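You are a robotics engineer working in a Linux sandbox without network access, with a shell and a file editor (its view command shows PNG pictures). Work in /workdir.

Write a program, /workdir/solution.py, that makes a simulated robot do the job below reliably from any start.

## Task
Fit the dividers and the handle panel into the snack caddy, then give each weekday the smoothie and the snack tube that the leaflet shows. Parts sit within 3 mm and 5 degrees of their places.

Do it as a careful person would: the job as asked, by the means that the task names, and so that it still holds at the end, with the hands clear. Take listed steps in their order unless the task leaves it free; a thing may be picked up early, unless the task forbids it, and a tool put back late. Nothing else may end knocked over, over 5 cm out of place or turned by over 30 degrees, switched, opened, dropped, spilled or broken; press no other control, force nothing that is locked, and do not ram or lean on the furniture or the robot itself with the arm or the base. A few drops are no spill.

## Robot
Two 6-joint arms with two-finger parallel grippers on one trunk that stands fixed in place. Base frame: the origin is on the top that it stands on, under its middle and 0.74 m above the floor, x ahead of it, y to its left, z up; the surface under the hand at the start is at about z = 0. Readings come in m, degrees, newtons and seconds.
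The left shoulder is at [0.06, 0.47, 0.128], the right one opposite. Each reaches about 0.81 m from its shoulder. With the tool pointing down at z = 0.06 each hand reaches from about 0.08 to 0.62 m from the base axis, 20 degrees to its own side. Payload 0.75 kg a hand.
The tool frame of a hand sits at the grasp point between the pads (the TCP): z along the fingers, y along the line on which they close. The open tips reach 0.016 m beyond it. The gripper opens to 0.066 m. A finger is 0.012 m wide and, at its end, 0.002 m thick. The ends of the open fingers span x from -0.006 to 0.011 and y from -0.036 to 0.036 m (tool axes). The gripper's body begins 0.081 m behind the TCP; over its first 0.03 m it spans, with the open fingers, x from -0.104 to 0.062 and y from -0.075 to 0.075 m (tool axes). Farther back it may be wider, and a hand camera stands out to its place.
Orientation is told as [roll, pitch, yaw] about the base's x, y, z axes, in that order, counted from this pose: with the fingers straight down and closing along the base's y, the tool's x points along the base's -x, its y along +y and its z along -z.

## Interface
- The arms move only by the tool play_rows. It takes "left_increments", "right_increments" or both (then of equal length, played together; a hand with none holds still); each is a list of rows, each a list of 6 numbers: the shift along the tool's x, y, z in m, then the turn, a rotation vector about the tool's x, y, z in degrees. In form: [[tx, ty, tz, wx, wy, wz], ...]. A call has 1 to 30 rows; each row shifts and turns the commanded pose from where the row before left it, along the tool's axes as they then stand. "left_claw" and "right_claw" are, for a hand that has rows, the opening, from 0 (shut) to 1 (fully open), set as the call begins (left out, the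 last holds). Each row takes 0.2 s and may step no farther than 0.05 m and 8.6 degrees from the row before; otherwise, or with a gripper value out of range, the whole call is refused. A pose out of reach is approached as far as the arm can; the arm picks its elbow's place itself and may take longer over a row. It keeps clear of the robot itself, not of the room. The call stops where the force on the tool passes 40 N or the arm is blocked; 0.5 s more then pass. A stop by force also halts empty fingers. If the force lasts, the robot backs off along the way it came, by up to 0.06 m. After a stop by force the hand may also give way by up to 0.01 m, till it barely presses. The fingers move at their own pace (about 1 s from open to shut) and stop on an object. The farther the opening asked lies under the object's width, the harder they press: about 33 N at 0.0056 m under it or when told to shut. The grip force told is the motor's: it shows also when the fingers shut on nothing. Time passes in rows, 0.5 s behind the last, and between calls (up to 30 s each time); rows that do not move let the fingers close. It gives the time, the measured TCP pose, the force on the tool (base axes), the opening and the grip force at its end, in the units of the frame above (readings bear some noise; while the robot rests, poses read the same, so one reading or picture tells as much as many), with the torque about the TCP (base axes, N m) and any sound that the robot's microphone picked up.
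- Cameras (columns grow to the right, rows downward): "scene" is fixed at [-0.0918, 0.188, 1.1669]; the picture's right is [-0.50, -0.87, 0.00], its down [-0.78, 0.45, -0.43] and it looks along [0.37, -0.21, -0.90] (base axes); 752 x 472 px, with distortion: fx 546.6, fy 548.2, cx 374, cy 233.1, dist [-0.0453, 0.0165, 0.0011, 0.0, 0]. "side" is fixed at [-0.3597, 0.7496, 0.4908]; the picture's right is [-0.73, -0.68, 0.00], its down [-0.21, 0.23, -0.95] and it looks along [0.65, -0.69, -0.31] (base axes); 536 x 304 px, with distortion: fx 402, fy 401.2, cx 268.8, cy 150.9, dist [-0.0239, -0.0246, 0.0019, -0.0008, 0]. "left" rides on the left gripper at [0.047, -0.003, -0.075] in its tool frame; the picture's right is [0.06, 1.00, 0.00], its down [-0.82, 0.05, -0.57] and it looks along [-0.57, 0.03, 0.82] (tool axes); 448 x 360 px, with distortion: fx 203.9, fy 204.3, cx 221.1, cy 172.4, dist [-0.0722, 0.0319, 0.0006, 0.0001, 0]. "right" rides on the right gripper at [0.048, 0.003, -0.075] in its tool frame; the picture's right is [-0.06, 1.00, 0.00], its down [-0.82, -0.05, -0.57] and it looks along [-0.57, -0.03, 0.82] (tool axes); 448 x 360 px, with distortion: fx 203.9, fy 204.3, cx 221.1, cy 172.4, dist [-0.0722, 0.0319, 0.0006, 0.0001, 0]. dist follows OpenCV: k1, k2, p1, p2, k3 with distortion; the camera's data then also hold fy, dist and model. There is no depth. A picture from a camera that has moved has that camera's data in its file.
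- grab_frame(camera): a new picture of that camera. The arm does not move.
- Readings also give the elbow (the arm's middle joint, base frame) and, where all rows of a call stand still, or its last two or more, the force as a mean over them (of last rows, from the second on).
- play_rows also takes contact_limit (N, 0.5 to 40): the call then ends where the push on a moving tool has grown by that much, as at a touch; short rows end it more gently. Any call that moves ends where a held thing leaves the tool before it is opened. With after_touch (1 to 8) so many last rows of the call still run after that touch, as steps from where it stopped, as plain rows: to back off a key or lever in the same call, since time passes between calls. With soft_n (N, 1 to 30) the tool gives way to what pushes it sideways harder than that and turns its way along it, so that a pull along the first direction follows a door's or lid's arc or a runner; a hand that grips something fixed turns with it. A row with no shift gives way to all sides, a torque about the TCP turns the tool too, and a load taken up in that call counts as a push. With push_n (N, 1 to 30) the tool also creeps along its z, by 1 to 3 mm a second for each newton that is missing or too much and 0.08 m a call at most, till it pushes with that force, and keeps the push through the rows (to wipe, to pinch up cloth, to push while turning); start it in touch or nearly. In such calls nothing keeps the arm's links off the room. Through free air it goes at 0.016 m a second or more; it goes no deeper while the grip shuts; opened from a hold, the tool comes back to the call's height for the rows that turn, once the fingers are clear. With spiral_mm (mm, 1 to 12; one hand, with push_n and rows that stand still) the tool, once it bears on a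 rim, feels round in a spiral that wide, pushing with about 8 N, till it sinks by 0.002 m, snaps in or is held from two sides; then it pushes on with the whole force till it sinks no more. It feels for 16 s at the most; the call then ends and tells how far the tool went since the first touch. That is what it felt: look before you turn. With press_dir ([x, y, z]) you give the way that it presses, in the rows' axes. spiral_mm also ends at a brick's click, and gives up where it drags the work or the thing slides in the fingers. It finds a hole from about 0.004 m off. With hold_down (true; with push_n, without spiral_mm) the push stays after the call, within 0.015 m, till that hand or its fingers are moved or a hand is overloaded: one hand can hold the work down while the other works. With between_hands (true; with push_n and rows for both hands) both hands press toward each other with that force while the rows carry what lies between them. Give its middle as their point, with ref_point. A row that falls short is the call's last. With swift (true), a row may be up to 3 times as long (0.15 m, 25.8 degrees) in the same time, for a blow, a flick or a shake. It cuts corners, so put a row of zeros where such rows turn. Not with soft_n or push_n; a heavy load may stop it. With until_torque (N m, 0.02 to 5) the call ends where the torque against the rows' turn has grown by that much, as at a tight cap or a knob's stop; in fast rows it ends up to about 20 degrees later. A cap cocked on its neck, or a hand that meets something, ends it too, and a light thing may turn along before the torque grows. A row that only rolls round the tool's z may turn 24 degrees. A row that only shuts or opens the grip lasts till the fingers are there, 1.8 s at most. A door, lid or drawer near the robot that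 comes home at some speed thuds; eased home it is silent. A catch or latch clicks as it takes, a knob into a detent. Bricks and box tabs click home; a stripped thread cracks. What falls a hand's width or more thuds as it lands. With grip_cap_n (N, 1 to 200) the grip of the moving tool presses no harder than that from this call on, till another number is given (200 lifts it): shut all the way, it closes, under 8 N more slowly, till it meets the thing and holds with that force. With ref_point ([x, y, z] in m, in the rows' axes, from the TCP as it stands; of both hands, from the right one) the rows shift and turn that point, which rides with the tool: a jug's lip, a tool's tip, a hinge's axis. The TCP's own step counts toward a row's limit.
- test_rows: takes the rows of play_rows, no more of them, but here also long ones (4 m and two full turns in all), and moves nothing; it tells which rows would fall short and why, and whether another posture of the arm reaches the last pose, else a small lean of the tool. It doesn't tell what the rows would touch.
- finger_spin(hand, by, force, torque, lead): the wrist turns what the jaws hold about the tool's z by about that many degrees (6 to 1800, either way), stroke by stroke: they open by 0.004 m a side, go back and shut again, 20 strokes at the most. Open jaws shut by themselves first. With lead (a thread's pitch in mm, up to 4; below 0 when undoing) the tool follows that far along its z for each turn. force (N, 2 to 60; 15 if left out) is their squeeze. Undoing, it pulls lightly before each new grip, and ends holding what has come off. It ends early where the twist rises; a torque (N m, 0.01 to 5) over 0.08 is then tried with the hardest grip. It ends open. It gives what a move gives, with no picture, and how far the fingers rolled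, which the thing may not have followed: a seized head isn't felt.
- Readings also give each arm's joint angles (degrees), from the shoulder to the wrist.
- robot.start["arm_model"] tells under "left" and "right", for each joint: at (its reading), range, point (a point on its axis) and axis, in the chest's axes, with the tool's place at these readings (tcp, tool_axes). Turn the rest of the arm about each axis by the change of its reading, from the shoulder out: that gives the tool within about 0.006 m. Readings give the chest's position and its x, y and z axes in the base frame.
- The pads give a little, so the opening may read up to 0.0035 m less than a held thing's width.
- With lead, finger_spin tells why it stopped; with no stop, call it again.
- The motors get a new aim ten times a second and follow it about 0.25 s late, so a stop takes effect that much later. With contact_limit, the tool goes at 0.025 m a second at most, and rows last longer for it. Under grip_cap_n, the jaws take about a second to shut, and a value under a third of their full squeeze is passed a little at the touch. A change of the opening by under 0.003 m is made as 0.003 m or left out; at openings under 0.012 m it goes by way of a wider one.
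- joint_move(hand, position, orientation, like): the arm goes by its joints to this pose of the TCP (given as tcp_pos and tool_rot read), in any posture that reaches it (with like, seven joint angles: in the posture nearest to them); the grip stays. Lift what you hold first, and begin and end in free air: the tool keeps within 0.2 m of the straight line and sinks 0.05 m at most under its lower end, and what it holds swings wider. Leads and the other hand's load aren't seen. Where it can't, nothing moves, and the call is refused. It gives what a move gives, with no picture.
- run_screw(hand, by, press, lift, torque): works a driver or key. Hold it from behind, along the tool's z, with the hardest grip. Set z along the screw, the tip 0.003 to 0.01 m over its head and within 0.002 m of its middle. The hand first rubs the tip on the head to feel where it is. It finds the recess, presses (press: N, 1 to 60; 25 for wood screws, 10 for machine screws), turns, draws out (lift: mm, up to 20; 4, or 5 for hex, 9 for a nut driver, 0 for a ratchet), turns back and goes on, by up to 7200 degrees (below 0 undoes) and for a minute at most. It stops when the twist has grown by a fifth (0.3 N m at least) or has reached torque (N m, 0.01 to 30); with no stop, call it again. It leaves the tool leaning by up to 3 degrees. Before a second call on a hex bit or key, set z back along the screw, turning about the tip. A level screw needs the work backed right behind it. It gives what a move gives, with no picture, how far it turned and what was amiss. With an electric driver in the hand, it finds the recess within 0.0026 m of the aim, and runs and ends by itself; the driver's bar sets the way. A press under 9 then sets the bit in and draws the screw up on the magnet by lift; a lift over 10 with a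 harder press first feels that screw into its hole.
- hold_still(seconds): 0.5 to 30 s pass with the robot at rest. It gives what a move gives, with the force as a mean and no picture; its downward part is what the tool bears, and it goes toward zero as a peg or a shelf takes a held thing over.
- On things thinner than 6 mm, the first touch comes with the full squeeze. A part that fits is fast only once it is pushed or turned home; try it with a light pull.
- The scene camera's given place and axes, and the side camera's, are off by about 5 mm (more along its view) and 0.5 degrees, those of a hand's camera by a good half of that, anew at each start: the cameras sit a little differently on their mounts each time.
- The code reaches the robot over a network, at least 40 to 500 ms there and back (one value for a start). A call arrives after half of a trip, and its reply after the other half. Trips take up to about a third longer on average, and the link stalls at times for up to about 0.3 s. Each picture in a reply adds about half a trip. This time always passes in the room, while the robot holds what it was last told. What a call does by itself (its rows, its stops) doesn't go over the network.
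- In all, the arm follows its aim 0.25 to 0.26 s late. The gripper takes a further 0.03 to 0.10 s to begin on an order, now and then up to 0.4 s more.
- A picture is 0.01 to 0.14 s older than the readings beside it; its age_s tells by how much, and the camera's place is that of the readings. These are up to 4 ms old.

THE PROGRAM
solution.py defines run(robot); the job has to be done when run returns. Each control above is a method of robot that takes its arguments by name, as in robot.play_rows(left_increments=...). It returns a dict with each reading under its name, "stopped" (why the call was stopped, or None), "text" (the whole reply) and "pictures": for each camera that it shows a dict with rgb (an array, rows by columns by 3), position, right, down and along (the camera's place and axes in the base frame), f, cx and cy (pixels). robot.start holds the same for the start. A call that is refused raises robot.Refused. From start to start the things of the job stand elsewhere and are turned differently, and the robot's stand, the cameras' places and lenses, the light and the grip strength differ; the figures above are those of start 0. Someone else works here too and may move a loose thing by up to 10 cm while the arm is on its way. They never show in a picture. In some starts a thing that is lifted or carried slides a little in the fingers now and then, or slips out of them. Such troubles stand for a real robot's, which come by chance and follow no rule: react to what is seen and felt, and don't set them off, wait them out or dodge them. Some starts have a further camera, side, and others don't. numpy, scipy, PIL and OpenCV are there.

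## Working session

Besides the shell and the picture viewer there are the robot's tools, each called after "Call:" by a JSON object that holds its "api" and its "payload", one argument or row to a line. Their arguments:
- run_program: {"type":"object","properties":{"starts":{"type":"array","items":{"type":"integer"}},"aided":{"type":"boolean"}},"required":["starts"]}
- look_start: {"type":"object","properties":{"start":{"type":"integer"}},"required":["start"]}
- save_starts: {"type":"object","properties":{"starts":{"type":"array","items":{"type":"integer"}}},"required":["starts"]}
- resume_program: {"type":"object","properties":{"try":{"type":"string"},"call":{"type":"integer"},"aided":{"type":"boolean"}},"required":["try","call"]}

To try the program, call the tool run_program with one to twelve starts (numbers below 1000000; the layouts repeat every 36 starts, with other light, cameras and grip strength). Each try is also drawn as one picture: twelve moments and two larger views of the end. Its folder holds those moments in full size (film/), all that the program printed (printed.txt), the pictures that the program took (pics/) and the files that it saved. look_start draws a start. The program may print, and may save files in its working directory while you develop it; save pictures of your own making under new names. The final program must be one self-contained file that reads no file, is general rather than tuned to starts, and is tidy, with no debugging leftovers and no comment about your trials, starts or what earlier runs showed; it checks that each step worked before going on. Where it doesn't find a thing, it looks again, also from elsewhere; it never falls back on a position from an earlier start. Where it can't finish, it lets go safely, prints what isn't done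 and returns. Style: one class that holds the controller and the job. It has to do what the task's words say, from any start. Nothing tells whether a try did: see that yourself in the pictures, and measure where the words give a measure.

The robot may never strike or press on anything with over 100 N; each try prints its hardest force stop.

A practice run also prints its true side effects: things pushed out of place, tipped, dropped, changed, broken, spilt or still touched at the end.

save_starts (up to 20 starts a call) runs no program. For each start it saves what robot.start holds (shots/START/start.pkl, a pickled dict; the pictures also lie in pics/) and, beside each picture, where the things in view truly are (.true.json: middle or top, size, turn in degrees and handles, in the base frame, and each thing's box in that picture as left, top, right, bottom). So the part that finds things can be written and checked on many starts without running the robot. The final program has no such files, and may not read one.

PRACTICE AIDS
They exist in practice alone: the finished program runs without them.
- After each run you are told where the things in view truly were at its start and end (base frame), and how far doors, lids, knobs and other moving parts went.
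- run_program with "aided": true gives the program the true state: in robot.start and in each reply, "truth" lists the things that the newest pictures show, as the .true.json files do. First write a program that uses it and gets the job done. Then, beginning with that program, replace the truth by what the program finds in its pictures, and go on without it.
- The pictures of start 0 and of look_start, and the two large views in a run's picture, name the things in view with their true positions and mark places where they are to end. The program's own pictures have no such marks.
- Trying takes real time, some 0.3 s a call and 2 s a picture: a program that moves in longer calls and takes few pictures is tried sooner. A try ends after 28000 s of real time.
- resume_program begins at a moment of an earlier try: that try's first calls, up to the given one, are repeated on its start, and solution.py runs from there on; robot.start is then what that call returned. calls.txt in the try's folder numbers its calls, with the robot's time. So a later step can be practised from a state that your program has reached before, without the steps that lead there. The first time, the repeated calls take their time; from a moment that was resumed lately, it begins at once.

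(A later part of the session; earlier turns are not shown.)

```bash
cd /workdir && cat src/50_robot.py
```

```text
# ---------------------------------------------------------------- the estimate
# One Kalman filter holds how the joints' readings and the cameras' mounts err, where the fixtures stand, and how
# the one thing in focus lies off its noted pose. "slack" is the part of a joint's error that changes as it moves.

HANDS, OTHER = ("left", "right"), {"left": "right", "right": "left"}
FIXTURES = {"table": slab_shape(*TABLE, 0.0), "leaflet": leaflet_shape(), "rack": rack_shape(), "caddy": caddy_shape(),
            "board": slab_shape(*BOARD, BOARD_TOP)}
FOOTPRINTS = {"leaflet": (SHEET[:2], (0, 0.3)), "rack": RACK, "caddy": ((-LENGTH, LENGTH), (-WIDTH, WIDTH))}
SLACK = np.array([0.12, 0.15, 0.15, 0.45, 0.45, 0.5])
ARM_SPREADS = {"": (0.8, 0.8, 0.8, 1.7, 1.7, 2.7), " slack": SLACK, " mount": (0.002, 0.002, 0.004, 0.25, 0.25, 0.25)}
SPREADS = {hand + part: spread for hand in HANDS for part, spread in ARM_SPREADS.items()}
SPREADS.update({name: (0.05, 0.05, 5) for name in FIXTURES}, table=(0.05, 0.05, 0.3),
               scene=(0.006, 0.006, 0.01, 0.6, 0.6, 0.6), focus=(0.001, 0.001, 0.001, 1, 1, 1))
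SCALE = np.concatenate(list(SPREADS.values()))
SLOT = dict(zip(SPREADS, np.split(np.arange(len(SCALE)), np.cumsum([len(s) for s in SPREADS.values()]))))
LEAD_COV = np.tile(np.diag([0.04, 0.015]), (6, 1, 1))
MODEL_ERROR = np.array([0.0002, 0.0002, 0.0003, 0.12, 0.12, 0.08])
GOOD_SCORE, ITEM_SCORE, SURE_SCORE, EMPTY, SLID, GENTLE = 0.45, 0.54, 0.58, 0.0012, 0.004, 14
SEATED = (0.0005, 0.0005, 0.002, 0.2, 1.5, 0.2)
STRICTNESS = ((1, 0.003), (4, 0.003), (4, -0.002), (4, -0.007), (4, -0.012))


class CaddyJob:
    """Controls both arms and does the job with them."""

    def __init__(self, robot):
        self.robot, self.reading = robot, robot.start
        self.troubles = (RuntimeError, np.linalg.LinAlgError, robot.Refused)
        self.x, self.cov = np.zeros(len(SCALE)), np.diag(SCALE ** 2)
        self.arms = {}
        for hand in HANDS:
            chain = make_chain(robot.start["arm_model"][hand], np.array(robot.start["chest position"]))
            T, camera = self.read_pose(hand), make_camera(robot.start["pictures"][hand])
            self.arms[hand] = Record(chain=chain, q=solve(chain, T), command=T, adrift=True, mount=inv(T) @ camera.T,
                                     lead=np.zeros((6, 2)), lead_cov=LEAD_COV.copy())
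        self.scene = make_camera(robot.start["pictures"]["scene"]).T
        self.parts = [Record(name="divider" if index < 4 else "handle panel", size=DIVIDER if index < 4 else PANEL,
                             shape=divider_shape() if index < 4 else panel_shape(), on="rack", T=place)
                      for index, place in enumerate(RACK_PLACES)]
        self.items, self.found, self.white, self.focus, self.home = [], set(), {}, None, np.zeros(3)

    # ------------------------------------------------------------ where things are

    def read_pose(self, hand):
        turn = Rotation.from_euler("xyz", self.reading[hand + "_tool_rot"], degrees=True)
        return pose(self.reading[hand + "_tcp_pos"], turn.as_matrix() @ DOWN)

    def opening(self, hand):
        return max(self.reading[hand + "_opening"], 0.0)

    def joints(self, hand, x=None):
        x = self.x if x is None else x
        return self.arms[hand].q + x[SLOT[hand]] + x[SLOT[hand + " slack"]]

    def frame(self, name, x=None):
        """The pose of a tool ("left"), a camera ("left camera"), a fixture or the base."""
        x = self.x if x is None else x
        owner, _, camera = name.partition(" ")
        if owner in HANDS:
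            T = forward(self.arms[owner].chain, self.joints(owner, x))
            return T @ self.arms[owner].mount @ twist(x[SLOT[owner + " mount"]]) if camera else T
        if owner == "scene":
            return self.scene @ twist(x[SLOT["scene"]])
        return np.eye(4) if owner == "base" else flat_pose(*x[SLOT[owner]])

    def place(self, thing, x=None):
        """A thing's pose T is noted in the frame that it is on."""
        x = self.x if x is None else x
        T = self.frame(thing.on, x) @ thing.T
        return T @ twist(x[SLOT["focus"]]) if thing is self.focus else T

    def attend(self, thing, spread, on=None, T=None):
        """Makes a thing the one in focus, with that spread; it may go with another frame from now on."""
        if self.focus:
            self.focus.T = self.focus.T @ twist(self.x[SLOT["focus"]])
        self.doubt("focus", spread, np.zeros(6))
        self.focus, on = thing, on or thing.on
        thing.T, thing.on = inv(self.frame(on)) @ self.place(thing) if T is None else T, on

    def lose(self, thing):
        thing.on, thing.stray = None, True

    def held(self, hand):
        return next((thing for thing in self.parts + self.items if thing.on == hand), None)

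    def doubt(self, name, spread, value=None):
        """Widens a part of the estimate; with a value, it starts afresh from that."""
        slot = SLOT[name]
        if value is not None:
            self.x[slot], self.cov[slot], self.cov[:, slot] = value, 0, 0
        self.cov[slot, slot] += np.square(spread)

    def loosen(self, spread):
        """The held thing in focus may have slid and turned by that spread about the middle of the pads.
        A plate that is held by its edges may also have tipped."""
        T, slot = inv(PADS) @ self.focus.T, SLOT["focus"]
        spread = np.add(spread, (0, 0, 0, 2 * abs(T[1, 2]), 0, 0))
        J = jacobian(lambda v: untwist(inv(T) @ twist(v) @ T), np.zeros(6), spread)
        self.cov[np.ix_(slot, slot)] += J @ J.T

    def things(self, *but):
        """The parts and the items whose places are known."""
        return [thing for thing in self.parts + self.items
                if thing.on in (*self.found, *HANDS, "base") and not any(thing is other for other in but)]

    def outside(self, name, xs, ys, points):
        """How far the points lie outside a rectangle that is given in a fixture's axes; below zero, inside."""
        local = apply(inv(self.frame(name)), np.c_[points[:, :2], np.zeros(len(points))])[:, :2]
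        return (abs(local - (np.mean(xs), np.mean(ys))) - (np.ptp(xs) / 2, np.ptp(ys) / 2)).max(1)

    def free_room(self, points, but=None):
        """How far places on the table are from its edge, the robot, the leaflet, the rack and the caddy."""
        rooms = [np.linalg.norm(points[:, :2] - arm.chain.shoulder[:2], axis=1) - FOOT for arm in self.arms.values()]
        rooms += [self.outside(name, *FOOTPRINTS[name], points) for name in FOOTPRINTS if name in self.found - {but}]
        rooms += [np.linalg.norm(points[:, :2], axis=1) - MAST, -self.outside("table", *TABLE, points)]
        return np.min(rooms, axis=0)

    def room_for(self, name, points):
        """Above zero where a fixture may be; the board is under the snacks."""
        if name != "board":
            return self.free_room(points, name)
        middle = np.median([item.T[:2, 3] for item in self.items if item.on == "base"], axis=0)
        return np.minimum(self.free_room(points) - 0.01, 0.27 - np.linalg.norm(points[:, :2] - middle, axis=1))

    def ground(self, points):
        """The height on which an item would rest at each place; nan where there can be none."""
        return np.where(self.free_room(points) > 0.008, BOARD_TOP * (self.outside("board", *BOARD, points) < 0), np.nan)

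    def points_on(self, thing):
        return apply(self.place(thing), edge_points(thing.shape))

    def obstacles(self, *but):
        """All that a gripper must keep off: points on the things and on the robot, and the walls."""
        clouds = [self.points_on(thing) for thing in self.things(*but) if thing.on not in HANDS]
        sheet = [(x, -0.006, z) for x in np.linspace(*SHEET[:2], 29) for z in np.linspace(*SHEET[2:], 21)]
        for name, points in (("caddy", edge_points(caddy_shape())), ("leaflet", apply(SHEET_POSE, sheet))):
            if name in self.found and name not in but:
                clouds.append(apply(self.frame(name), points))
        for z in np.arange(0, 0.45, 0.02):
            clouds.append(ring(MAST if z < 0.03 else 0.03, z))
            foot = ring(FOOT if z < 0.03 else 0.06, z, 24)
            clouds += [foot + arm.chain.shoulder * (1, 1, 0) for arm in self.arms.values()]
        x, y, _ = self.x[SLOT["table"]]
        return Record(points=np.vstack(clouds), far_wall=x + TABLE[0][1] - 0.006, right_wall=y + TABLE[1][0] + 0.006)

    # ------------------------------------------------------------ looking

    def snap(self, name):
        """A new picture, with the robot and what it holds as its cover."""
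        camera = make_camera(self.robot.grab_frame(camera=name)["pictures"][name])
        camera.name, camera.T = name + " camera", self.frame(name + " camera")
        return camera

    def cover(self, camera, *but):
        """What may hide something in a picture, in the camera's axes."""
        shape, back = new_shape(), inv(self.frame(camera.name))
        for hand, arm in self.arms.items():
            if camera.name.startswith(hand):
                fingers = gripper_shape(round(self.opening(hand) * 1000), False, 0.0015)
                add_shape(shape, fingers, back @ self.frame(hand))
            else:
                add_shape(shape, arm_shape(arm.chain, self.joints(hand), self.opening(hand)), back)
        for thing in self.things(*but):
            add_shape(shape, thing.shape, back @ self.place(thing), edges=False)
        for name in self.found & {"caddy", "leaflet"} - set(filter(lambda other: isinstance(other, str), but)):
            add_shape(shape, FIXTURES[name], back @ self.frame(name), edges=False)
        return shape

    def observe(self, camera, shape, where, cover=None, needed=GOOD_SCORE):
        """Fits a shape, which the estimate x puts at where(x), to a picture.
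        A good and credible fit corrects the estimate."""
        def seen(x):
            return inv(self.frame(camera.name, x)) @ where(x)

        expected = seen(self.x)
        H = jacobian(lambda x: untwist(inv(expected) @ seen(x)), self.x, SCALE) / SCALE
        prior = H @ self.cov @ H.T
        wide = 2 * prior + np.diag((2 * MODEL_ERROR) ** 2)
        shrink = np.minimum(1, np.repeat([0.018, 5.0], 3) / np.sqrt(np.diag(wide)))
        root = np.linalg.cholesky(wide * np.outer(shrink, shrink))
        fit = search([make_sight(camera, shape, lambda z: expected @ twist(root @ z), cover)], np.ones(6))
        if fit.score < needed or fit.support < 12:
            return None
        vague = np.linalg.inv(np.linalg.inv(fit.cov) - 0.999 * np.eye(6))
        noise = 3 * root @ vague @ root.T + np.diag(MODEL_ERROR ** 2)
        news = root @ vague @ np.linalg.solve(fit.cov, fit.x)
        if news @ np.linalg.solve(prior + noise, news) > 25:
            return None
        gain = self.cov @ H.T @ np.linalg.inv(prior + noise)
        self.x = self.x + gain @ news
        keep = np.eye(len(SCALE)) - gain @ H
        self.cov = keep @ self.cov @ keep.T + gain @ noise @ gain.T
        camera.T = self.frame(camera.name)
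        return fit

    def assembly(self, name, camera):
        """A fixture's shape with the parts that stand in it, and what may hide them."""
        shape, own = add_shape(new_shape(), FIXTURES[name], np.eye(4)), [part for part in self.parts if part.on == name]
        for part in own:
            add_shape(shape, part.shape, part.T)
        return shape, self.cover(camera, name, *own)

    def look_at(self, name, camera):
        shape, cover = self.assembly(name, camera)
        return self.observe(camera, shape, lambda x: self.frame(name, x), cover)

    def find(self, name, camera):
        """Searches the whole picture for a fixture."""
        shape, cover = self.assembly(name, camera)
        spread, turns = (0.005, 0.005, 2.0), 180 if name in ("caddy", "board") else 360
        if name == "table":
            places, spread = [(0.33, 0.0, 0.0)], (0.05, 0.05, 0.6)
        elif name == "leaflet":
            places, spread = leaflet_places(camera, cover, self.frame("table")[0, 3] + TABLE[0][1]), (0.008, 0.025, 2.0)
        else:
            level = {"rack": BOARD_TOP + DIVIDER.height, "caddy": RIM, "board": BOARD_TOP}[name]
            places = likely_places(camera, shape, level, cover, lambda points: self.room_for(name, points), turns)
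        former = self.x[SLOT[name]]
        fits = [fit_place(camera, shape, (x, y, former[2] + wrap(yaw - former[2], turns)), spread, cover)
                for x, y, yaw in places]
        if name in self.found:
            fits.append(fit_place(camera, shape, former, spread, cover))
            fits[-1].merit *= 1.15
        fit = max(fits, key=lambda fit: fit.merit, default=None)
        if not fit or fit.score < GOOD_SCORE or fit.support < 25:
            return False
        place = fit.place * (1, 1, name != "table")
        self.doubt(name, SPREADS[name], place)
        if name == "caddy" and (name not in self.found or shifted(former, place) > 0.02):
            self.home = self.home + place - former
        self.found.add(name)
        self.arms["right"].chain.wall = self.x[SLOT["table"]][1] + TABLE[1][0]
        if self.look_at(name, camera):
            return True
        # A clear sighting that is not credible shows that the camera's own place is known less well than thought.
        owner = camera.name.split()[0]
        if fit.score > SURE_SCORE:
            self.doubt(owner, SPREADS[owner])
        return bool(self.look_at(name, camera))

    def look_at_focus(self, camera, needed=GOOD_SCORE):
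        thing, shape = self.focus, self.focus.shape
        if thing.size in (SMOOTHIE, TUBE):
            eye = apply(inv(self.place(thing)), camera.T[:3, 3])
            shape, needed = round_shape(thing.size, eye), max(needed, ITEM_SCORE)
        return self.observe(camera, shape, lambda x: self.place(thing, x), self.cover(camera, thing), needed)

    def survey(self, camera):
        """Looks for the loose items in a picture and notes their poses; gives those that it has seen."""
        shares, offers, taken = colour_shares(camera.channels, self.white[camera.name]), [], []
        if any(item.stray for item in self.items):
            self.look_at("caddy", camera)
        for kind in KINDS:
            loose = [item for item in self.items if item.name == kind and item.on in ("base", None)]
            offers += self.offers(camera, shares, loose) if loose else []
        for offer in sorted(offers, key=lambda offer: -offer.worth):
            if offer.worth > 0.75 and not any(clash(offer, other) for other in taken):
                self.note(offer.item, offer.T, offer.clarity)
                taken.append(offer)
        return [offer.item for offer in taken]

    def note(self, item, T, clarity):
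        """Notes where a loose item is, and how clearly it has been seen there at best. It may be in its own cell."""
        item.clarity = max(clarity, item.clarity) if item.on and apart(T, item.T) < 0.03 else clarity
< truncated lines 267-285 >
...elf, seen):
        """A sighting counts for less where it is far from both the board and the caddy."""
        way = min(np.linalg.norm(seen.T[:2, 3] - self.x[SLOT[name]][:2]) for name in ("board", "caddy"))
        return seen.worth - np.interp(way, (0.25, 0.42), (0, 0.25))

    def stray_sightings(self, paint, loose, noted):
        """An item that has gone astray may also stand in an empty cell, or lie or lean on something."""
        tree = KDTree(self.obstacles(*loose).points)

        def height(stances):
            along = np.linspace(-0.3, 0.3, 4)[:, None] * paint.size.height
            cores = stances[:, None, :3] + stance_axes(stances)[:, None] * along
            room = np.minimum(tree.query(cores, distance_upper_bound=0.02)[0], cores[..., 2]).min(1)
            return np.where((room > 0.5 * paint.size.radius) & (stances[:, 2] < 0.14), stances[:, 2], np.nan)

        cells = [self.cell_pose(item) for item in self.items if item.on != "caddy"]
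        shares = paint_match(paint, np.array([stance_of(paint.size, T) for T in cells]), 0.4)[1]
        found = [sighting(paint, share, T, True) for share, T in zip(shares, cells) if share > 0.1]
        found += [sighting(paint, *guess, False) for guess in item_guesses(paint, height, False, 4, noted)]
        return [seen for seen in found if seen.outline > 0.62]

    def surprise(self, item, T):
        """What speaks against finding an item in the pose T: that it was elsewhere, or that it was missed there."""
        missed, way = sum(apart(T, other) < 0.03 for other in item.missed), apart(T, item.T)
        elsewhere = min(3 * way, 0.22) + (way > 0.16) * np.clip(item.clarity - 0.9, 0, 0.4)
        return 0.15 * missed + (elsewhere if item.on else 0.15)

    def lookouts(self, hand, target, azimuths, elevation, distance):
        """Takes a hand's camera to places from which it sees the target clear of the fingers; gives its pictures."""
        arm, obstacles = self.arms[hand], self.obstacles()
        for azimuth in azimuths:
            view = rot("z", azimuth) @ rot("y", elevation)[:, 0]
            T = tool_pose(np.subtract(target, distance * view), azimuth, 75 - elevation) @ pose(-arm.mount[:3, 3])
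            if reach(arm.chain, T) is not None and gripper_gap(T, FULL_OPENING, obstacles) > 0.02:
                self.travel(hand, T, FULL_OPENING)
                yield self.snap(hand)

    def hand_views(self, hand):
        """A hand's pictures of its side of the table."""
        shoulder = self.arms[hand].chain.shoulder
        for azimuth in np.sign(-shoulder[1]) * np.array([35, 70, 0]):
            yield from self.lookouts(hand, shoulder * (1, 1, 0) + 0.38 * rot("z", azimuth)[:, 0], [azimuth], 68, 0.35)

    def caddy_views(self, hand, elevation, side=90):
        """A hand's pictures of the caddy, first from before a long wall (side 90) or a short one (side 0)."""
        x, y, yaw = self.x[SLOT["caddy"]]
        ahead = bearing((x, y) - self.arms[hand].chain.shoulder[:2])
        azimuths = sorted(ahead + np.arange(-75, 76, 15),
                          key=lambda azimuth: abs(wrap(azimuth - yaw - side, 180)) + 0.5 * abs(azimuth - ahead))
        return self.lookouts(hand, (x, y, 0.03), azimuths[:6], elevation, 0.28)

    def views(self):
        """Pictures of the table from ever more places."""
        for hand in HANDS:
            self.park(hand)
        yield self.snap("scene")
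        for hand in ("right", "left"):
            for camera in () if self.held(hand) else self.hand_views(hand):
                yield self.snap("scene")
                yield camera
            self.park(hand)

    def seek(self, name):
        if not any(self.find(name, camera) for camera in self.views()):
            raise RuntimeError(f"the {name} is nowhere to be seen")

    def shows(self, name, camera):
        """Whether enough of a fixture's noted place is in a picture."""
        shape, cover = self.assembly(name, camera)
        sight = make_sight(camera, shape, lambda _: inv(camera.T) @ self.frame(name), cover)
        sample_edges(sight, None)
        return sight.weights.sum() > 50

    def check(self, name, *cameras):
        """Takes a closer look at a fixture, which may have been nudged or moved."""
        cameras = [camera for camera in cameras if self.shows(name, camera)] or [self.snap("scene")]
        self.doubt(name, (0.001, 0.001, 0.5))
        fits = [self.look_at(name, camera) for camera in cameras]
        if any(fit and fit.score > SURE_SCORE for fit in fits):
            return
        x, cov = self.x.copy(), self.cov.copy()
        if not any(self.find(name, camera) for camera in cameras):
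            self.x, self.cov = x, cov
            if any(fits):
                return
        elif shifted(x[SLOT[name]], self.x[SLOT[name]]) < 0.012:
            return
        # Either it has been moved, or the cameras' places are known less well than thought.
        for owner in ("scene", *HANDS):
            self.doubt(owner, np.multiply(SPREADS[owner], 0.5))
        raise RuntimeError(f"the {name} is not where it was")

    # ------------------------------------------------------------ moving

    def take(self, reading):
        """Takes over a new reading; a joint that has moved has a new slack."""
        self.reading = reading
        for hand, arm in self.arms.items():
            told = np.delete(reading[hand + "_joint angles"], 2) * arm.chain.signs
            q = solve(arm.chain, self.read_pose(hand), told)
            q = told if q is None or abs(q - told).max() > 3 else q
            keep, slot = np.exp(-abs(q - arm.q) / [10, 10, 10, 3, 3, 3]), SLOT[hand + " slack"]
            self.x[slot] *= keep
            self.cov[slot] *= keep[:, None]
            self.cov[:, slot] *= keep
            self.doubt(hand + " slack", SLACK * np.sqrt(1 - keep ** 2))
            arm.lead_cov += np.diag([0.015, 0.002]) * min(1.0, 0.03 + abs(q - arm.q)[:3].max() / 30)
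            arm.q = q

    def anchor(self, hand):
        """A move by the joints to where the tool is, after which the commanded pose is known exactly.
        The joints' lead is learnt anew from there."""
        arm, T = self.arms[hand], self.read_pose(hand)
        turn, q = Rotation.from_matrix(T[:3, :3] @ DOWN).as_euler("xyz", degrees=True), solve(arm.chain, T)
        like = np.insert((arm.q if q is None else q) * arm.chain.signs, 2, 0.0)
        with suppress(self.robot.Refused):
            self.take(self.robot.joint_move(hand=hand, position=T[:3, 3].tolist(), orientation=turn.tolist(),
                                            like=like.tolist()))
            arm.command, arm.adrift, arm.lead, arm.lead_cov = T, False, np.zeros((6, 2)), LEAD_COV.copy()

    def follow(self, hand, way, opening=None, free=True, **options):
        """Plays a way of true joint angles, leading each joint by its sag and friction.
        In free air, the lead is corrected by how the joints have followed."""
        arm = self.arms[hand]
        error, q, sense, rows = self.joints(hand) - arm.q, arm.q, np.zeros(6), []
        for goal in way:
            moves = abs(goal - error - q) > 0.04
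            sense, q = np.where(moves, np.sign(goal - error - q), sense), np.where(moves, goal - error, q)
            sag, band = give(arm.chain, q)
            led = forward(arm.chain, q - sag + arm.lead[:, 0] + sense * (band + arm.lead[:, 1]))
            for aim in between(arm.command, led, 0.048, 8.3):
                rows.append(untwist(inv(arm.command) @ aim).tolist())
                arm.command = aim
        rows.append([0.0] * 6)
        if opening is not None:
            options[hand + "_claw"] = float(np.clip(opening / FULL_OPENING, 0, 1))
        for first in range(0, len(rows), 30):
            self.take(self.robot.play_rows(**{hand + "_increments": rows[first:first + 30]}, **options))
            if self.reading["stopped"]:
                arm.command, arm.adrift = self.read_pose(hand), True
                raise RuntimeError(f"the {hand} arm reports: {self.reading['stopped'].partition(';')[0]}")
        if self.held(hand) and self.opening(hand) < max(EMPTY, self.held(hand).taken.width - SLID):
            raise RuntimeError(f"the {self.held(hand).name} has slipped")
        miss = q - arm.q
        if free and abs(miss).max() > 2:
            arm.adrift = True
        elif free:
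            H = np.c_[np.ones(6), sense]
            spread = np.einsum("jab,jb->ja", arm.lead_cov, H)
            gain = spread * (abs(sense) / ((spread * H).sum(1) + 0.012))[:, None]
            arm.lead += gain * miss[:, None]
            arm.lead_cov -= gain[:, :, None] * spread[:, None, :]

    def move(self, hand, T, step=0.015, **options):
        """Straight to the tool pose T."""
        way = straight_way(self.arms[hand].chain, self.joints(hand), T, step)
        self.follow(hand, way[1:] or way, **options)
        if self.arms[hand].adrift:
            raise RuntimeError(f"the {hand} arm does not get to its goal")

    def settle(self, hand, T, tolerance=0.0009, tries=3):
        """Goes on correcting till the tool is at T; its height matters less."""
        for _ in range(tries):
            now = self.frame(hand)
            shift, turn = (now - T)[:3, 3] * [1, 1, 0.35], untwist(inv(T) @ now)[3:]
            if max(np.linalg.norm(shift), np.linalg.norm(turn) * 0.0014) < tolerance:
                break
            self.move(hand, T)

    def grip(self, hand, opening, force=200):
        """Moves the fingers alone; gives the opening at which they come to rest."""
        orders = {hand + "_increments": [[0.0] * 6], hand + "_claw": min(opening / FULL_OPENING, 1.0)}
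        self.take(self.robot.play_rows(**orders, grip_cap_n=force))
        return self.opening(hand)

    def grasp(self, hand, grip, width, force=200, lift=0.03):
        """Shuts the fingers on the thing in focus, in whose axes the tool has the pose grip, and lifts it a little."""
        thing = self.focus
        if not -0.005 < self.grip(hand, 0, force) - width < 0.002 or self.opening(hand) < EMPTY:
            raise RuntimeError(f"the fingers have missed the {thing.name}")
        thing.taken = Record(width=self.opening(hand), force=force, grip=grip, on=thing.on, T=thing.T)
        thing.stray = False
        askew = untwist(inv(self.frame(hand)) @ self.place(thing) @ grip)
        self.attend(thing, np.zeros(6), hand, twist(askew * (1, 0, 1, 0, 1, 0)) @ inv(grip))
        self.loosen((0.0015, 0.0002, 0.0015, 0.3, 1.5, 0.3))
        self.move(hand, raised(self.frame(hand), lift), 0.008, free=False)

    def over(self, hand, T, height):
        """The tool pose that puts the held thing that high over the pose T."""
        return raised(T, height) @ inv(self.place(self.held(hand))) @ self.frame(hand)

    def set_down(self, hand, on, T, opening):
        """Lets go of the held thing in the pose T, which is given in the frame on."""
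        thing, goal = self.held(hand), self.frame(on) @ T
        if self.focus is not thing:
            self.attend(thing, np.zeros(6))
        self.travel(hand, self.over(hand, goal, 0.03))
        self.loosen((0.002, 0.0001, 0.002, 0.1, 4, 0.1))
        self.look_at_focus(self.snap(hand))
        self.settle(hand, self.over(hand, goal, 0.02), 0.002)
        self.move(hand, self.over(hand, goal, -0.001), 0.004, free=False)
        self.release(hand, on, T, opening)

    def release(self, hand, on, T, opening):
        """Opens the fingers, notes where that leaves the held thing, and gets clear of it:
        up, or back if a finger is under it."""
        self.attend(self.held(hand), np.zeros(6), on, T)
        self.grip(hand, opening, self.focus.taken.force)
        tool = self.frame(hand)
        self.move(hand, raised(tool, 0.05) if abs(tool[2, 1]) < 0.7 else tool @ pose((0, 0, -0.04)), 0.01, free=False)

    def put_back(self, hand):
        """Takes the held thing back to where it was picked up, with the hand as it was then."""
        taken = self.held(hand).taken
        self.attend(self.held(hand), np.zeros(6), T=inv(taken.grip))
        self.set_down(hand, taken.on, taken.T, taken.width + 0.012)

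    def trace(self, hand, poses, **options):
        """Through tool poses that lie close together, in touch with something."""
        way = [self.joints(hand)]
        for T in poses:
            q = solve(self.arms[hand].chain, T, way[-1])
            way.append(way[-1] if q is None else q)
        self.follow(hand, way[1:], free=False, **options)

    def travel(self, hand, T, opening=None, making_way=False):
        """Up, over everything on the table and down to the tool pose T; the other arm makes way if need be."""
        arm, obstacles = self.arms[hand], self.obstacles()
        height = 0.27 if self.held(hand) else 0.19
        down = self.way_down(hand, T, height - T[2, 3])
        for _ in range(3):
            up = way_aloft(arm.chain, self.joints(hand), height)
            if arm.adrift:
                if len(up) > 1:
                    self.follow(hand, up, free=False)
                self.anchor(hand)
                up = [self.joints(hand)]
            swing = swung_way(arm.chain, [up[-1], down[0]], height)
            gaps = [gripper_gap(forward(arm.chain, q), FULL_OPENING, obstacles) for q in (up[-1], *swing)]
            if min(gaps) < min(0.012, gaps[0], gaps[-1]):
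                middle = solve(arm.chain, self.park_pose(hand))[:5]
                stops = [up[-1], np.r_[middle, up[-1][5]], np.r_[middle, down[0][5]], down[0]]
                swing = swung_way(arm.chain, stops, height)
            if not making_way and self.meets_other(hand, up + swing + down):
                self.travel(OTHER[hand], self.park_pose(OTHER[hand]), making_way=True)
            self.follow(hand, up[1:] + swing + ([] if arm.adrift else down[1:]), opening, free=not arm.adrift)
            if not arm.adrift:
                return
        raise RuntimeError(f"the {hand} arm does not get to its goal")

    def meets_other(self, hand, way):
        other = arm_balls(self.arms[OTHER[hand]].chain, self.joints(OTHER[hand]))
        gaps = [ball_gap(arm_balls(self.arms[hand].chain, q), other) for q in way]
        return min(gaps) < min(0, gaps[0] - 0.003)

    def way_down(self, hand, T, height):
        """The joints by which the tool comes down to the pose T from that much higher."""
        chain = self.arms[hand].chain
        if joint_room(chain, solve(chain, T)) < -3:
            raise RuntimeError(f"a place is out of the {hand} arm's reach")
        return way_aloft(chain, solve(chain, T), T[2, 3] + height)[::-1]

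    def park_pose(self, hand):
        shoulder = self.arms[hand].chain.shoulder
        return tool_pose((shoulder[0] + 0.24, shoulder[1], 0.3), 0, 10)

    def park(self, hand):
        way = untwist(inv(self.park_pose(hand)) @ self.frame(hand))
        if self.arms[hand].adrift or abs(way[:3]).max() > 0.02 or abs(way[3:]).max() > 10:
            self.travel(hand, self.park_pose(hand))
```

```bash
cd /workdir && cat src/80_job.py; cat t81.py; cat exp/dbg.py; cat exp/e3.py
```

```text
    # ------------------------------------------------------------ the job

    def get_ready(self):
        """Learns where the fixtures stand, how the cameras sit and how they see colours."""
        self.find("table", self.snap("scene"))
        for name in ("table", "leaflet", "rack", "caddy"):
            self.seek(name)
        for name in ("scene", *HANDS):
            camera = self.snap(name)
            self.white[camera.name] = table_colour(camera, self.cover(camera)) - np.float32(WOOD[0])
            if name in HANDS:
                self.find_fingers(name, camera)

    def find_fingers(self, hand, first_view):
        for camera in chained([first_view], self.hand_views(hand)):
            if self.observe(camera, finger_edges(self.opening(hand)), lambda x: self.frame(hand, x), needed=0.7):
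                return
        raise RuntimeError(f"the {hand} camera does not see its fingers")

    def read_leaflet(self):
        """Reads from the leaflet's picture from above what belongs into each cell, till two views agree."""
        target = apply(self.frame("leaflet"), plan_points(np.zeros(1), np.zeros(1)))[0]
        ahead, readings = bearing(self.frame("leaflet")[:, 1]), []
        for elevation in (58, 68):
            for camera in self.lookouts("right", target, ahead + np.array([15, 0, 30, -15, 45]), elevation, 0.23):
                kinds = self.look_at("leaflet", camera) and self.read_plan(camera)
                if kinds in readings:
                    self.items = [new_item(kind, cell) for kind, cell in zip(kinds, CELLS)]
                    return
                readings += [kinds] if kinds else []
        raise RuntimeError("the leaflet cannot be read")

    def read_plan(self, camera):
        """Shares the snacks out to the cells as a picture of the leaflet shows; None if that is not clear."""
        spots = np.array(CELLS)[:, None] + np.vstack([ring(0.004, 0, 6), ring(0.008, 0, 12)])[:, :2]
        points = apply(self.frame("leaflet"), plan_points(spots[..., 0], spots[..., 1]))
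        colours = pick(camera.channels, project(camera, points))
        shares = colour_shares(colours, self.white[camera.name]).mean(1)[:, STOCK]
        cells, chosen = linear_sum_assignment(np.log(shares + 0.001), maximize=True)
        kinds = [list(KINDS)[index] for index in STOCK[chosen]]
        mixed = all(("smoothie" in back) != ("smoothie" in front) for back, front in zip(kinds[:5], kinds[5:]))
        return kinds if mixed and np.sort(shares[cells, chosen])[1] > 0.2 else None

    def find_snacks(self):
        if not any(self.survey(camera) for camera in self.views()):
            raise RuntimeError("no snack is to be seen")
        self.seek("board")
        self.look_around()

    def find_front(self):
        """Turns the caddy's axes so that the grey weekday strip is on their front."""
        for hand in ("right", "left"):
            for camera in self.caddy_views(hand, 45):
                self.doubt("caddy", (0.003, 0.003, 1))
                self.check("caddy", camera)
                side = np.sign(apply(inv(self.frame("caddy")), camera.T[:3, 3])[1])
                greyer = self.strip_contrast(camera, side)
                if greyer is not None and abs(greyer - 0.22) > 0.1:
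                    if (greyer > 0.22) == (side > 0):
                        self.x[SLOT["caddy"][2]] += 180
                    self.home = self.x[SLOT["caddy"]]
                    return
            self.park(hand)
        raise RuntimeError("the caddy's weekday strip is not to be seen")

    def strip_contrast(self, camera, side):
        """How much greyer a long wall is at the strip's height than above and below; None if too little of it shows."""
        points = apply(self.frame("caddy"), [[(x, side * (WIDTH + 0.002), z) for x in np.linspace(-0.115, 0.115, 47)]
                                             for z in (0.01, np.mean(STRIP), 0.048)])
        pixels = project(camera, points)
        covered = hidden(self.cover(camera, "caddy"), np.zeros(3), apply(inv(camera.T), points.reshape(-1, 3)))
        shown = (in_picture(camera, pixels) & ~covered.reshape(3, -1)).all(0)
        below, strip, above = pick(camera.channels, pixels)[:, shown, 1:].sum(2)
        tall = np.linalg.norm(pixels[0] - pixels[2], axis=1)[shown]
        return np.median((below + above) / 2 - strip) if shown.sum() > 15 and np.median(tall) > 8 else None

    def return_caddy(self):
        self.bring_caddy(lambda place, margin: np.linalg.norm(place[:2] - self.home[:2]) < (0.025 if margin else 0.035)
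                         and abs(place[2] - self.home[2]) < (12 if margin else 20))

    def free_hands(self):
        """Feels whether each hand still has its load as it was taken; an empty one opens."""
        for hand in HANDS:
            thing = self.held(hand)
            if thing and self.grip(hand, 0, thing.taken.force) < 0.4 * thing.taken.width:
                self.lose(thing)
            elif thing and self.opening(hand) < thing.taken.width - 0.8 * SLID:
                thing.taken.width = self.opening(hand)
                if thing.size is SMOOTHIE:
                    self.stand_by_cap(thing, hand)
            if not self.held(hand):
                self.grip(hand, max(self.opening(hand) + 0.008, 0.02))

    def recover(self):
        """Takes the hands out of the way and looks again."""
        self.free_hands()
        if all(part.on not in ("base", None) for part in self.parts):
            self.seek("caddy")
        if any(part.on == "rack" for part in self.parts):
            self.seek("rack")

    def persist(self, step, tries):
        for attempt in range(tries):
            try:
                if attempt:
                    self.recover()
                return step()
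            except self.troubles as trouble:
                if attempt == tries - 1:
                    raise
                print(f"Looking again, as {trouble}.")

    def run(self):
        steps = ((self.get_ready, 2), (self.read_leaflet, 2), (self.find_snacks, 2), (self.find_front, 3),
                 (self.assemble, 8), (self.return_caddy, 3), (self.fill, 20))
        try:
            for step, tries in steps:
                self.persist(step, tries)
        except self.troubles as trouble:
            left_out = [thing.name for thing in self.parts + self.items if thing.on != "caddy"]
            print(f"Not done, as {trouble}. Not in the caddy:", ", ".join(left_out + ["all snacks"] * (not self.items)))
        for hand in HANDS:
            with suppress(*self.troubles):
                if self.held(hand):
                    self.put_back(hand)
            with suppress(*self.troubles):
                self.park(hand)


def run(robot):
    CaddyJob(robot).run()
# is a second look from above, fused with the look at release, nearer the truth?
exec(open("t59.py").read().split("if __name__")[0])
np.set_printoptions(precision=1,suppress=True);rows=[]
for r in sorted(sum((glob.glob('runs/%s*'%a) for a in sys.argv[2].split(',')),[])):
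    run=r[5:];L=open(r+'/log.txt').read()
    if 'STEP fill' not in L: continue
    for n in map(int,re.findall(r'obs (\d+) [^\n]*\n *\d+   confirmed',L[L.index('STEP fill'):])):
        j,cam,tr=snapshot(run,n-1);k,cam2,tr2=snapshot(run,n);it=j.focus
        if it.on!='caddy' or abs(cam2.T[2,3]-cam.T[2,3]-0.05)>0.015: continue
        est=lambda:(inv(j.cell_pose(it))@j.place(it))[:2,3]*1e3
        j.rests_aside(it,cam);a=est();j.take(k.reading);cam2.T=j.frame(cam2.name)
        j.doubt('focus',(0.0007,0.0007,0,0,0,0));j.rests_aside(it,cam2)
        rows.append((run,n,it.name[:3],off(tr2,it),a,est()))
pickle.dump(rows,open('/tmp/t81_%s.pkl'%sys.argv[1],'wb'))


import pickle, time, traceback, re
np.set_printoptions(precision=2,suppress=True,linewidth=200)
def _overlay(cam,sight,x,s=1.5):
    im=np.clip((cam.rgb[...,::-1]/255.)**0.75*255,0,255).astype(np.uint8)
    im=cv2.resize(im,None,fx=s,fy=s,interpolation=cv2.INTER_CUBIC)
    sample_edges(sight,x);o,st=colour_steps(cam,sight.pixels,sight.normals,sight.polarity,3)
    for p,m in zip(sight.pixels,(st*np.exp(-0.5*(o/0.9)**2)).max(1)):
        cv2.circle(im,tuple((((p+0.5)*s-0.5)*8).astype(int)),6,(0,255,0) if m>0.4 else (0,0,255),-1,cv2.LINE_AA,3)
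    return im
def _mm(v): return (np.asarray(v)*1e3).round(1)
class Dbg(CaddyJob):
    n=0;truth=None;calls=0
    def log(self,*a): print('%5.0f'%self.reading['time_s'],*a,flush=True,file=open('log.txt','a'))
    def state(self): return dict(state={k:v for k,v in self.__dict__.items() if k not in('robot','reading','truth','troubles')},reading={k:v for k,v in self.reading.items() if k not in('pictures',)})
    def snap(self,name):
        r=self.robot.grab_frame(camera=name);self.truth=r.get('truth')
        class R:
            def grab_frame(s,camera): return r
        robot,self.robot=self.robot,R()
        c=super().snap(name);self.robot=robot
        self.n+=1;c.n=self.n
        pic=dict(r['pictures'][name]);pic['rgb']=cv2.imencode('.png',pic['rgb'])[1]
        pickle.dump(dict(pic=pic,name=name,truth=self.truth,**self.state()),open('s%03d.pkl'%self.n,'wb'))
        return c
    def observe(self,camera,shape,where,cover=None,needed=GOOD_SCORE):
        before=inv(self.frame(camera.name))@where(self.x)
        global search
        real,got=search,[]
        def spy(*a,**k): got.append(real(*a,**k));return got[-1]
        search=spy
        try: fit=super().observe(camera,shape,where,cover,needed)
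        finally: search=real
        after=inv(self.frame(camera.name))@where(self.x)
        d=untwist(inv(before)@after)
        self.log('    obs',camera.n,camera.name[:5],'e%d'%len(shape.edges),'%s %.2f/%d'%('' if fit else 'FAILED',got[0].score,got[0].support),_mm(d[:3]),d[3:].round(1))
        return fit
    def follow(self,hand,way,*a,**k):
        T=forward(self.arms[hand].chain,way[-1]);e=self.joints(hand)-self.arms[hand].q
        try: super().follow(hand,way,*a,**k)
        finally:
            N=forward(self.arms[hand].chain,self.arms[hand].q+e)
            self.log('    go',hand,len(way),(T[:3,3]*1e3).round(0),'miss',_mm(N[:3,3]-T[:3,3]),untwist(inv(T)@N)[3:].round(1),'F',self.reading[hand+'_wrist_force'],'ADRIFT' if self.arms[hand].adrift else '','o%.1f'%(self.opening(hand)*1e3))
    def grip(self,hand,*a,**k):
        w=super().grip(hand,*a,**k);self.log('    grip',hand,np.round(a,4),'->',w,self.reading[hand+'_grip_force']);return w
    def find(self,name,camera):
        r=super().find(name,camera);self.log('  find',name,camera.n,bool(r),_mm(self.x[SLOT[name]][:2]),self.x[SLOT[name]][2].round(1));return r
    def survey(self,camera):
        old=[(i.on,i.T) for i in self.items];r=super().survey(camera)
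        self.log('  survey',camera.n,camera.name[:5],*['%s%s:%s'%(i.name[:3],'/%.0f/'%tilt(i.T) if tilt(i.T)%90>0.1 else '_' if tilt(i.T)>45 else '!' if i.on=='caddy' else '','%.0f'%(apart(i.T,T)*1e3) if on else 'new%s'%(i.T[:2,3]*1e3).round(0)) for i,(on,T) in zip(self.items,old) if any(i is o for o in r)],'unknown',[i.name[:3] for i in self.items if not i.on],*['%s?%.2f'%(i.name[:3],i.clarity) for i in self.items if i.on=='base' and i.clarity<1.15]);return r
    def heights(self,part,seat):
        h=super().heights(part,seat);d=untwist(inv(self.frame('caddy')@seat)@self.place(part))
        self.log('  heights',_mm(h),'off',_mm(d[:2]),d[3:].round(1));return h
    def put_back(self,hand): self.log('PUTBACK');print('%.0f put back'%self.reading['time_s']);return super().put_back(hand)
    def watch(self,hands,*a):
        r=super().watch(hands,*a);t=self.focus
        if hasattr(t,'cell'):
            P=inv(self.cell_pose(t))@self.place(t);self.log('  foot',_mm(P[:3,3]),'tilt %.1f'%tilt(P))
        return r
    def off_middle(self,item):
        r=super().off_middle(item)
        if item.on=='caddy':
            self.log('  rest',self.n,_mm((inv(self.cell_pose(item))@self.place(item))[:2,3]))
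            if r>=0.002: print('%.0f regrip %.1f'%(self.reading['time_s'],r*1e3))
        else: self.log('  foot',_mm((inv(self.cell_pose(item))@self.place(item))[:3,3]))
        return r
    def meets_other(self,hand,way):
        r=super().meets_other(hand,way);other=arm_balls(self.arms[OTHER[hand]].chain,self.joints(OTHER[hand]))
        g=np.array([ball_gap(arm_balls(self.arms[hand].chain,q),other) for q in way])
        if g.min()<0.02: self.log('  armgap',hand,_mm([g[0],g.min(),g[-1]]),r)
        if r: print('%.0f make way %.0f'%(self.reading['time_s'],g.min()*1e3))
        return r
    def confirm(self,*a):
        super().confirm(*a);self.log('  confirmed')
    def strip_contrast(self,*a):
        r=super().strip_contrast(*a);self.log('  strip',a[1],r);return r
    def read_plan(self,camera):
        r=super().read_plan(camera);self.log('  plan',r and [k[:3] for k in r]);return r
    def choose_move(self):
        item,m=super().choose_move()
        self.log('MOVE',*((item.name,m[0].hand,m[0].grip.lean,'gaps',_mm([m[0].gap,m[1].gap]),'cell' if m[2].role=='cell' else (_mm(m[2].T[:2,3]),round(tilt(m[2].T)))) if item else ('none',)));return item,m
    def drag(self,hand,grip,goal):
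        self.log('DRAG',hand,_mm((goal-self.home)[:2]),(goal-self.home)[2]);super().drag(hand,grip,goal);self.log('  dragged, off',_mm((self.x[SLOT['caddy']]-goal)[:2]),(self.x[SLOT['caddy']]-goal)[2].round(1))
    def pick_plate(self,part,hand,grip): self.log('PICK',part.name,hand,round(180-tilt(grip)));return super().pick_plate(part,hand,grip)
    def seat_plate(self,part,hand,seat): self.log('SEAT',_mm(seat[0,3]));return super().seat_plate(part,hand,seat)
    def spot_panel(self,part,camera):
        r=super().spot_panel(part,camera);t=[(t['centre'],t['yaw'],t['tilt']) for t in self.truth or () if 'panel' in t['name']]
        self.log('  panel',camera.n,camera.name[:5],r,*((_mm(apply(part.T,(0,0,.0625))).round(),round(bearing(part.T[:,0])),round(tilt(part.T))) if r else ()),t);return r
    def persist(self,step,tries):
        def logged():
            self.log('STEP',step.__name__,'cpu %.0f'%time.process_time());pickle.dump(self.state(),open('at_%s.pkl'%step.__name__,'wb'))
            try: return step()
            except Exception as e:
                self.log('TROUBLE',repr(e)[:200]);print('%.0f'%self.reading['time_s'],end=' ');raise
        return super().persist(logged,tries)

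def caddy_true(tr):
    cad=[t for t in tr if 'caddy' in t['name']]
    if not cad: return None
    cad=cad[0];c=np.array(cad['centre'][:2]);yaw=cad['yaw'];C=inv(flat_pose(*c,yaw))
    A=[(1/.3,0,0),(0,1/.3,0),(0,0,1/.3)];b=[0,0,0]
    for t in tr:
        p=apply(C,t['centre'])*1e3
        if t['name']=='divider' and abs(p[1])<3:
            g=min(GROOVES,key=lambda g:abs(g*1e3-p[0]))*1e3
            A+=[(1/.4,0,0),(0,1/.45,np.radians(g)/.45),(0,0,1/.45)];b+=[(p[0]-g)/.4,p[1]/.45,wrap(t['yaw']-yaw,90)/.45]
        if t['name']=='handle panel' and abs(p[1])<3: A+=[(0,1/.38,0),(0,0,1/.32)];b+=[p[1]/.38,wrap(t['yaw']-yaw,90)/.32]
    v=np.linalg.lstsq(np.array(A),np.array(b),rcond=None)[0]
    return flat_pose(*c,yaw)@flat_pose(*v[:2]/1e3,v[2])
def verdict(tr):
    C=inv(caddy_true(tr));bad=[];worst=0
    want={n:[] for n in KINDS}
    for x,a,b in zip((-.1,-.05,0,.05,.1),('strawberry','mango','blueberry','strawberry','mango'),('raisin','pistachio','apricot','cashew','almond')):
        want[a+' smoothie'].append((x,.026,.0565));want[b+' tube'].append((x,-.026,.0475))
    want['divider']=[(x,0,.031) for x in GROOVES];want['handle panel']=[(0,0,.069)];n=0
    for t in tr:
        if t['name'] in want:
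            n+=1;p=apply(C,t['centre']);d=min((p-w for w in want[t['name']]),key=np.linalg.norm)
            if np.linalg.norm(d)>0.003 or t['tilt']>5: bad.append('%s %.1f/%d'%(t['name'][:3],np.linalg.norm(d)*1e3,t['tilt']))
            else: worst=max(worst,np.linalg.norm(d))
    return ('OK' if not bad and n==15 else 'BAD %d '%n+'; '.join(bad))+' worst %.1f'%(worst*1e3)
def run(robot):
    j=Dbg(robot)
    try: j.run()
    except Exception: j.log(traceback.format_exc());print(traceback.format_exc()[-600:])
    j.snap('scene');v=verdict(j.truth) if j.truth else ''
    j.log('END cpu %.0f'%time.process_time(),v);print(v)
```

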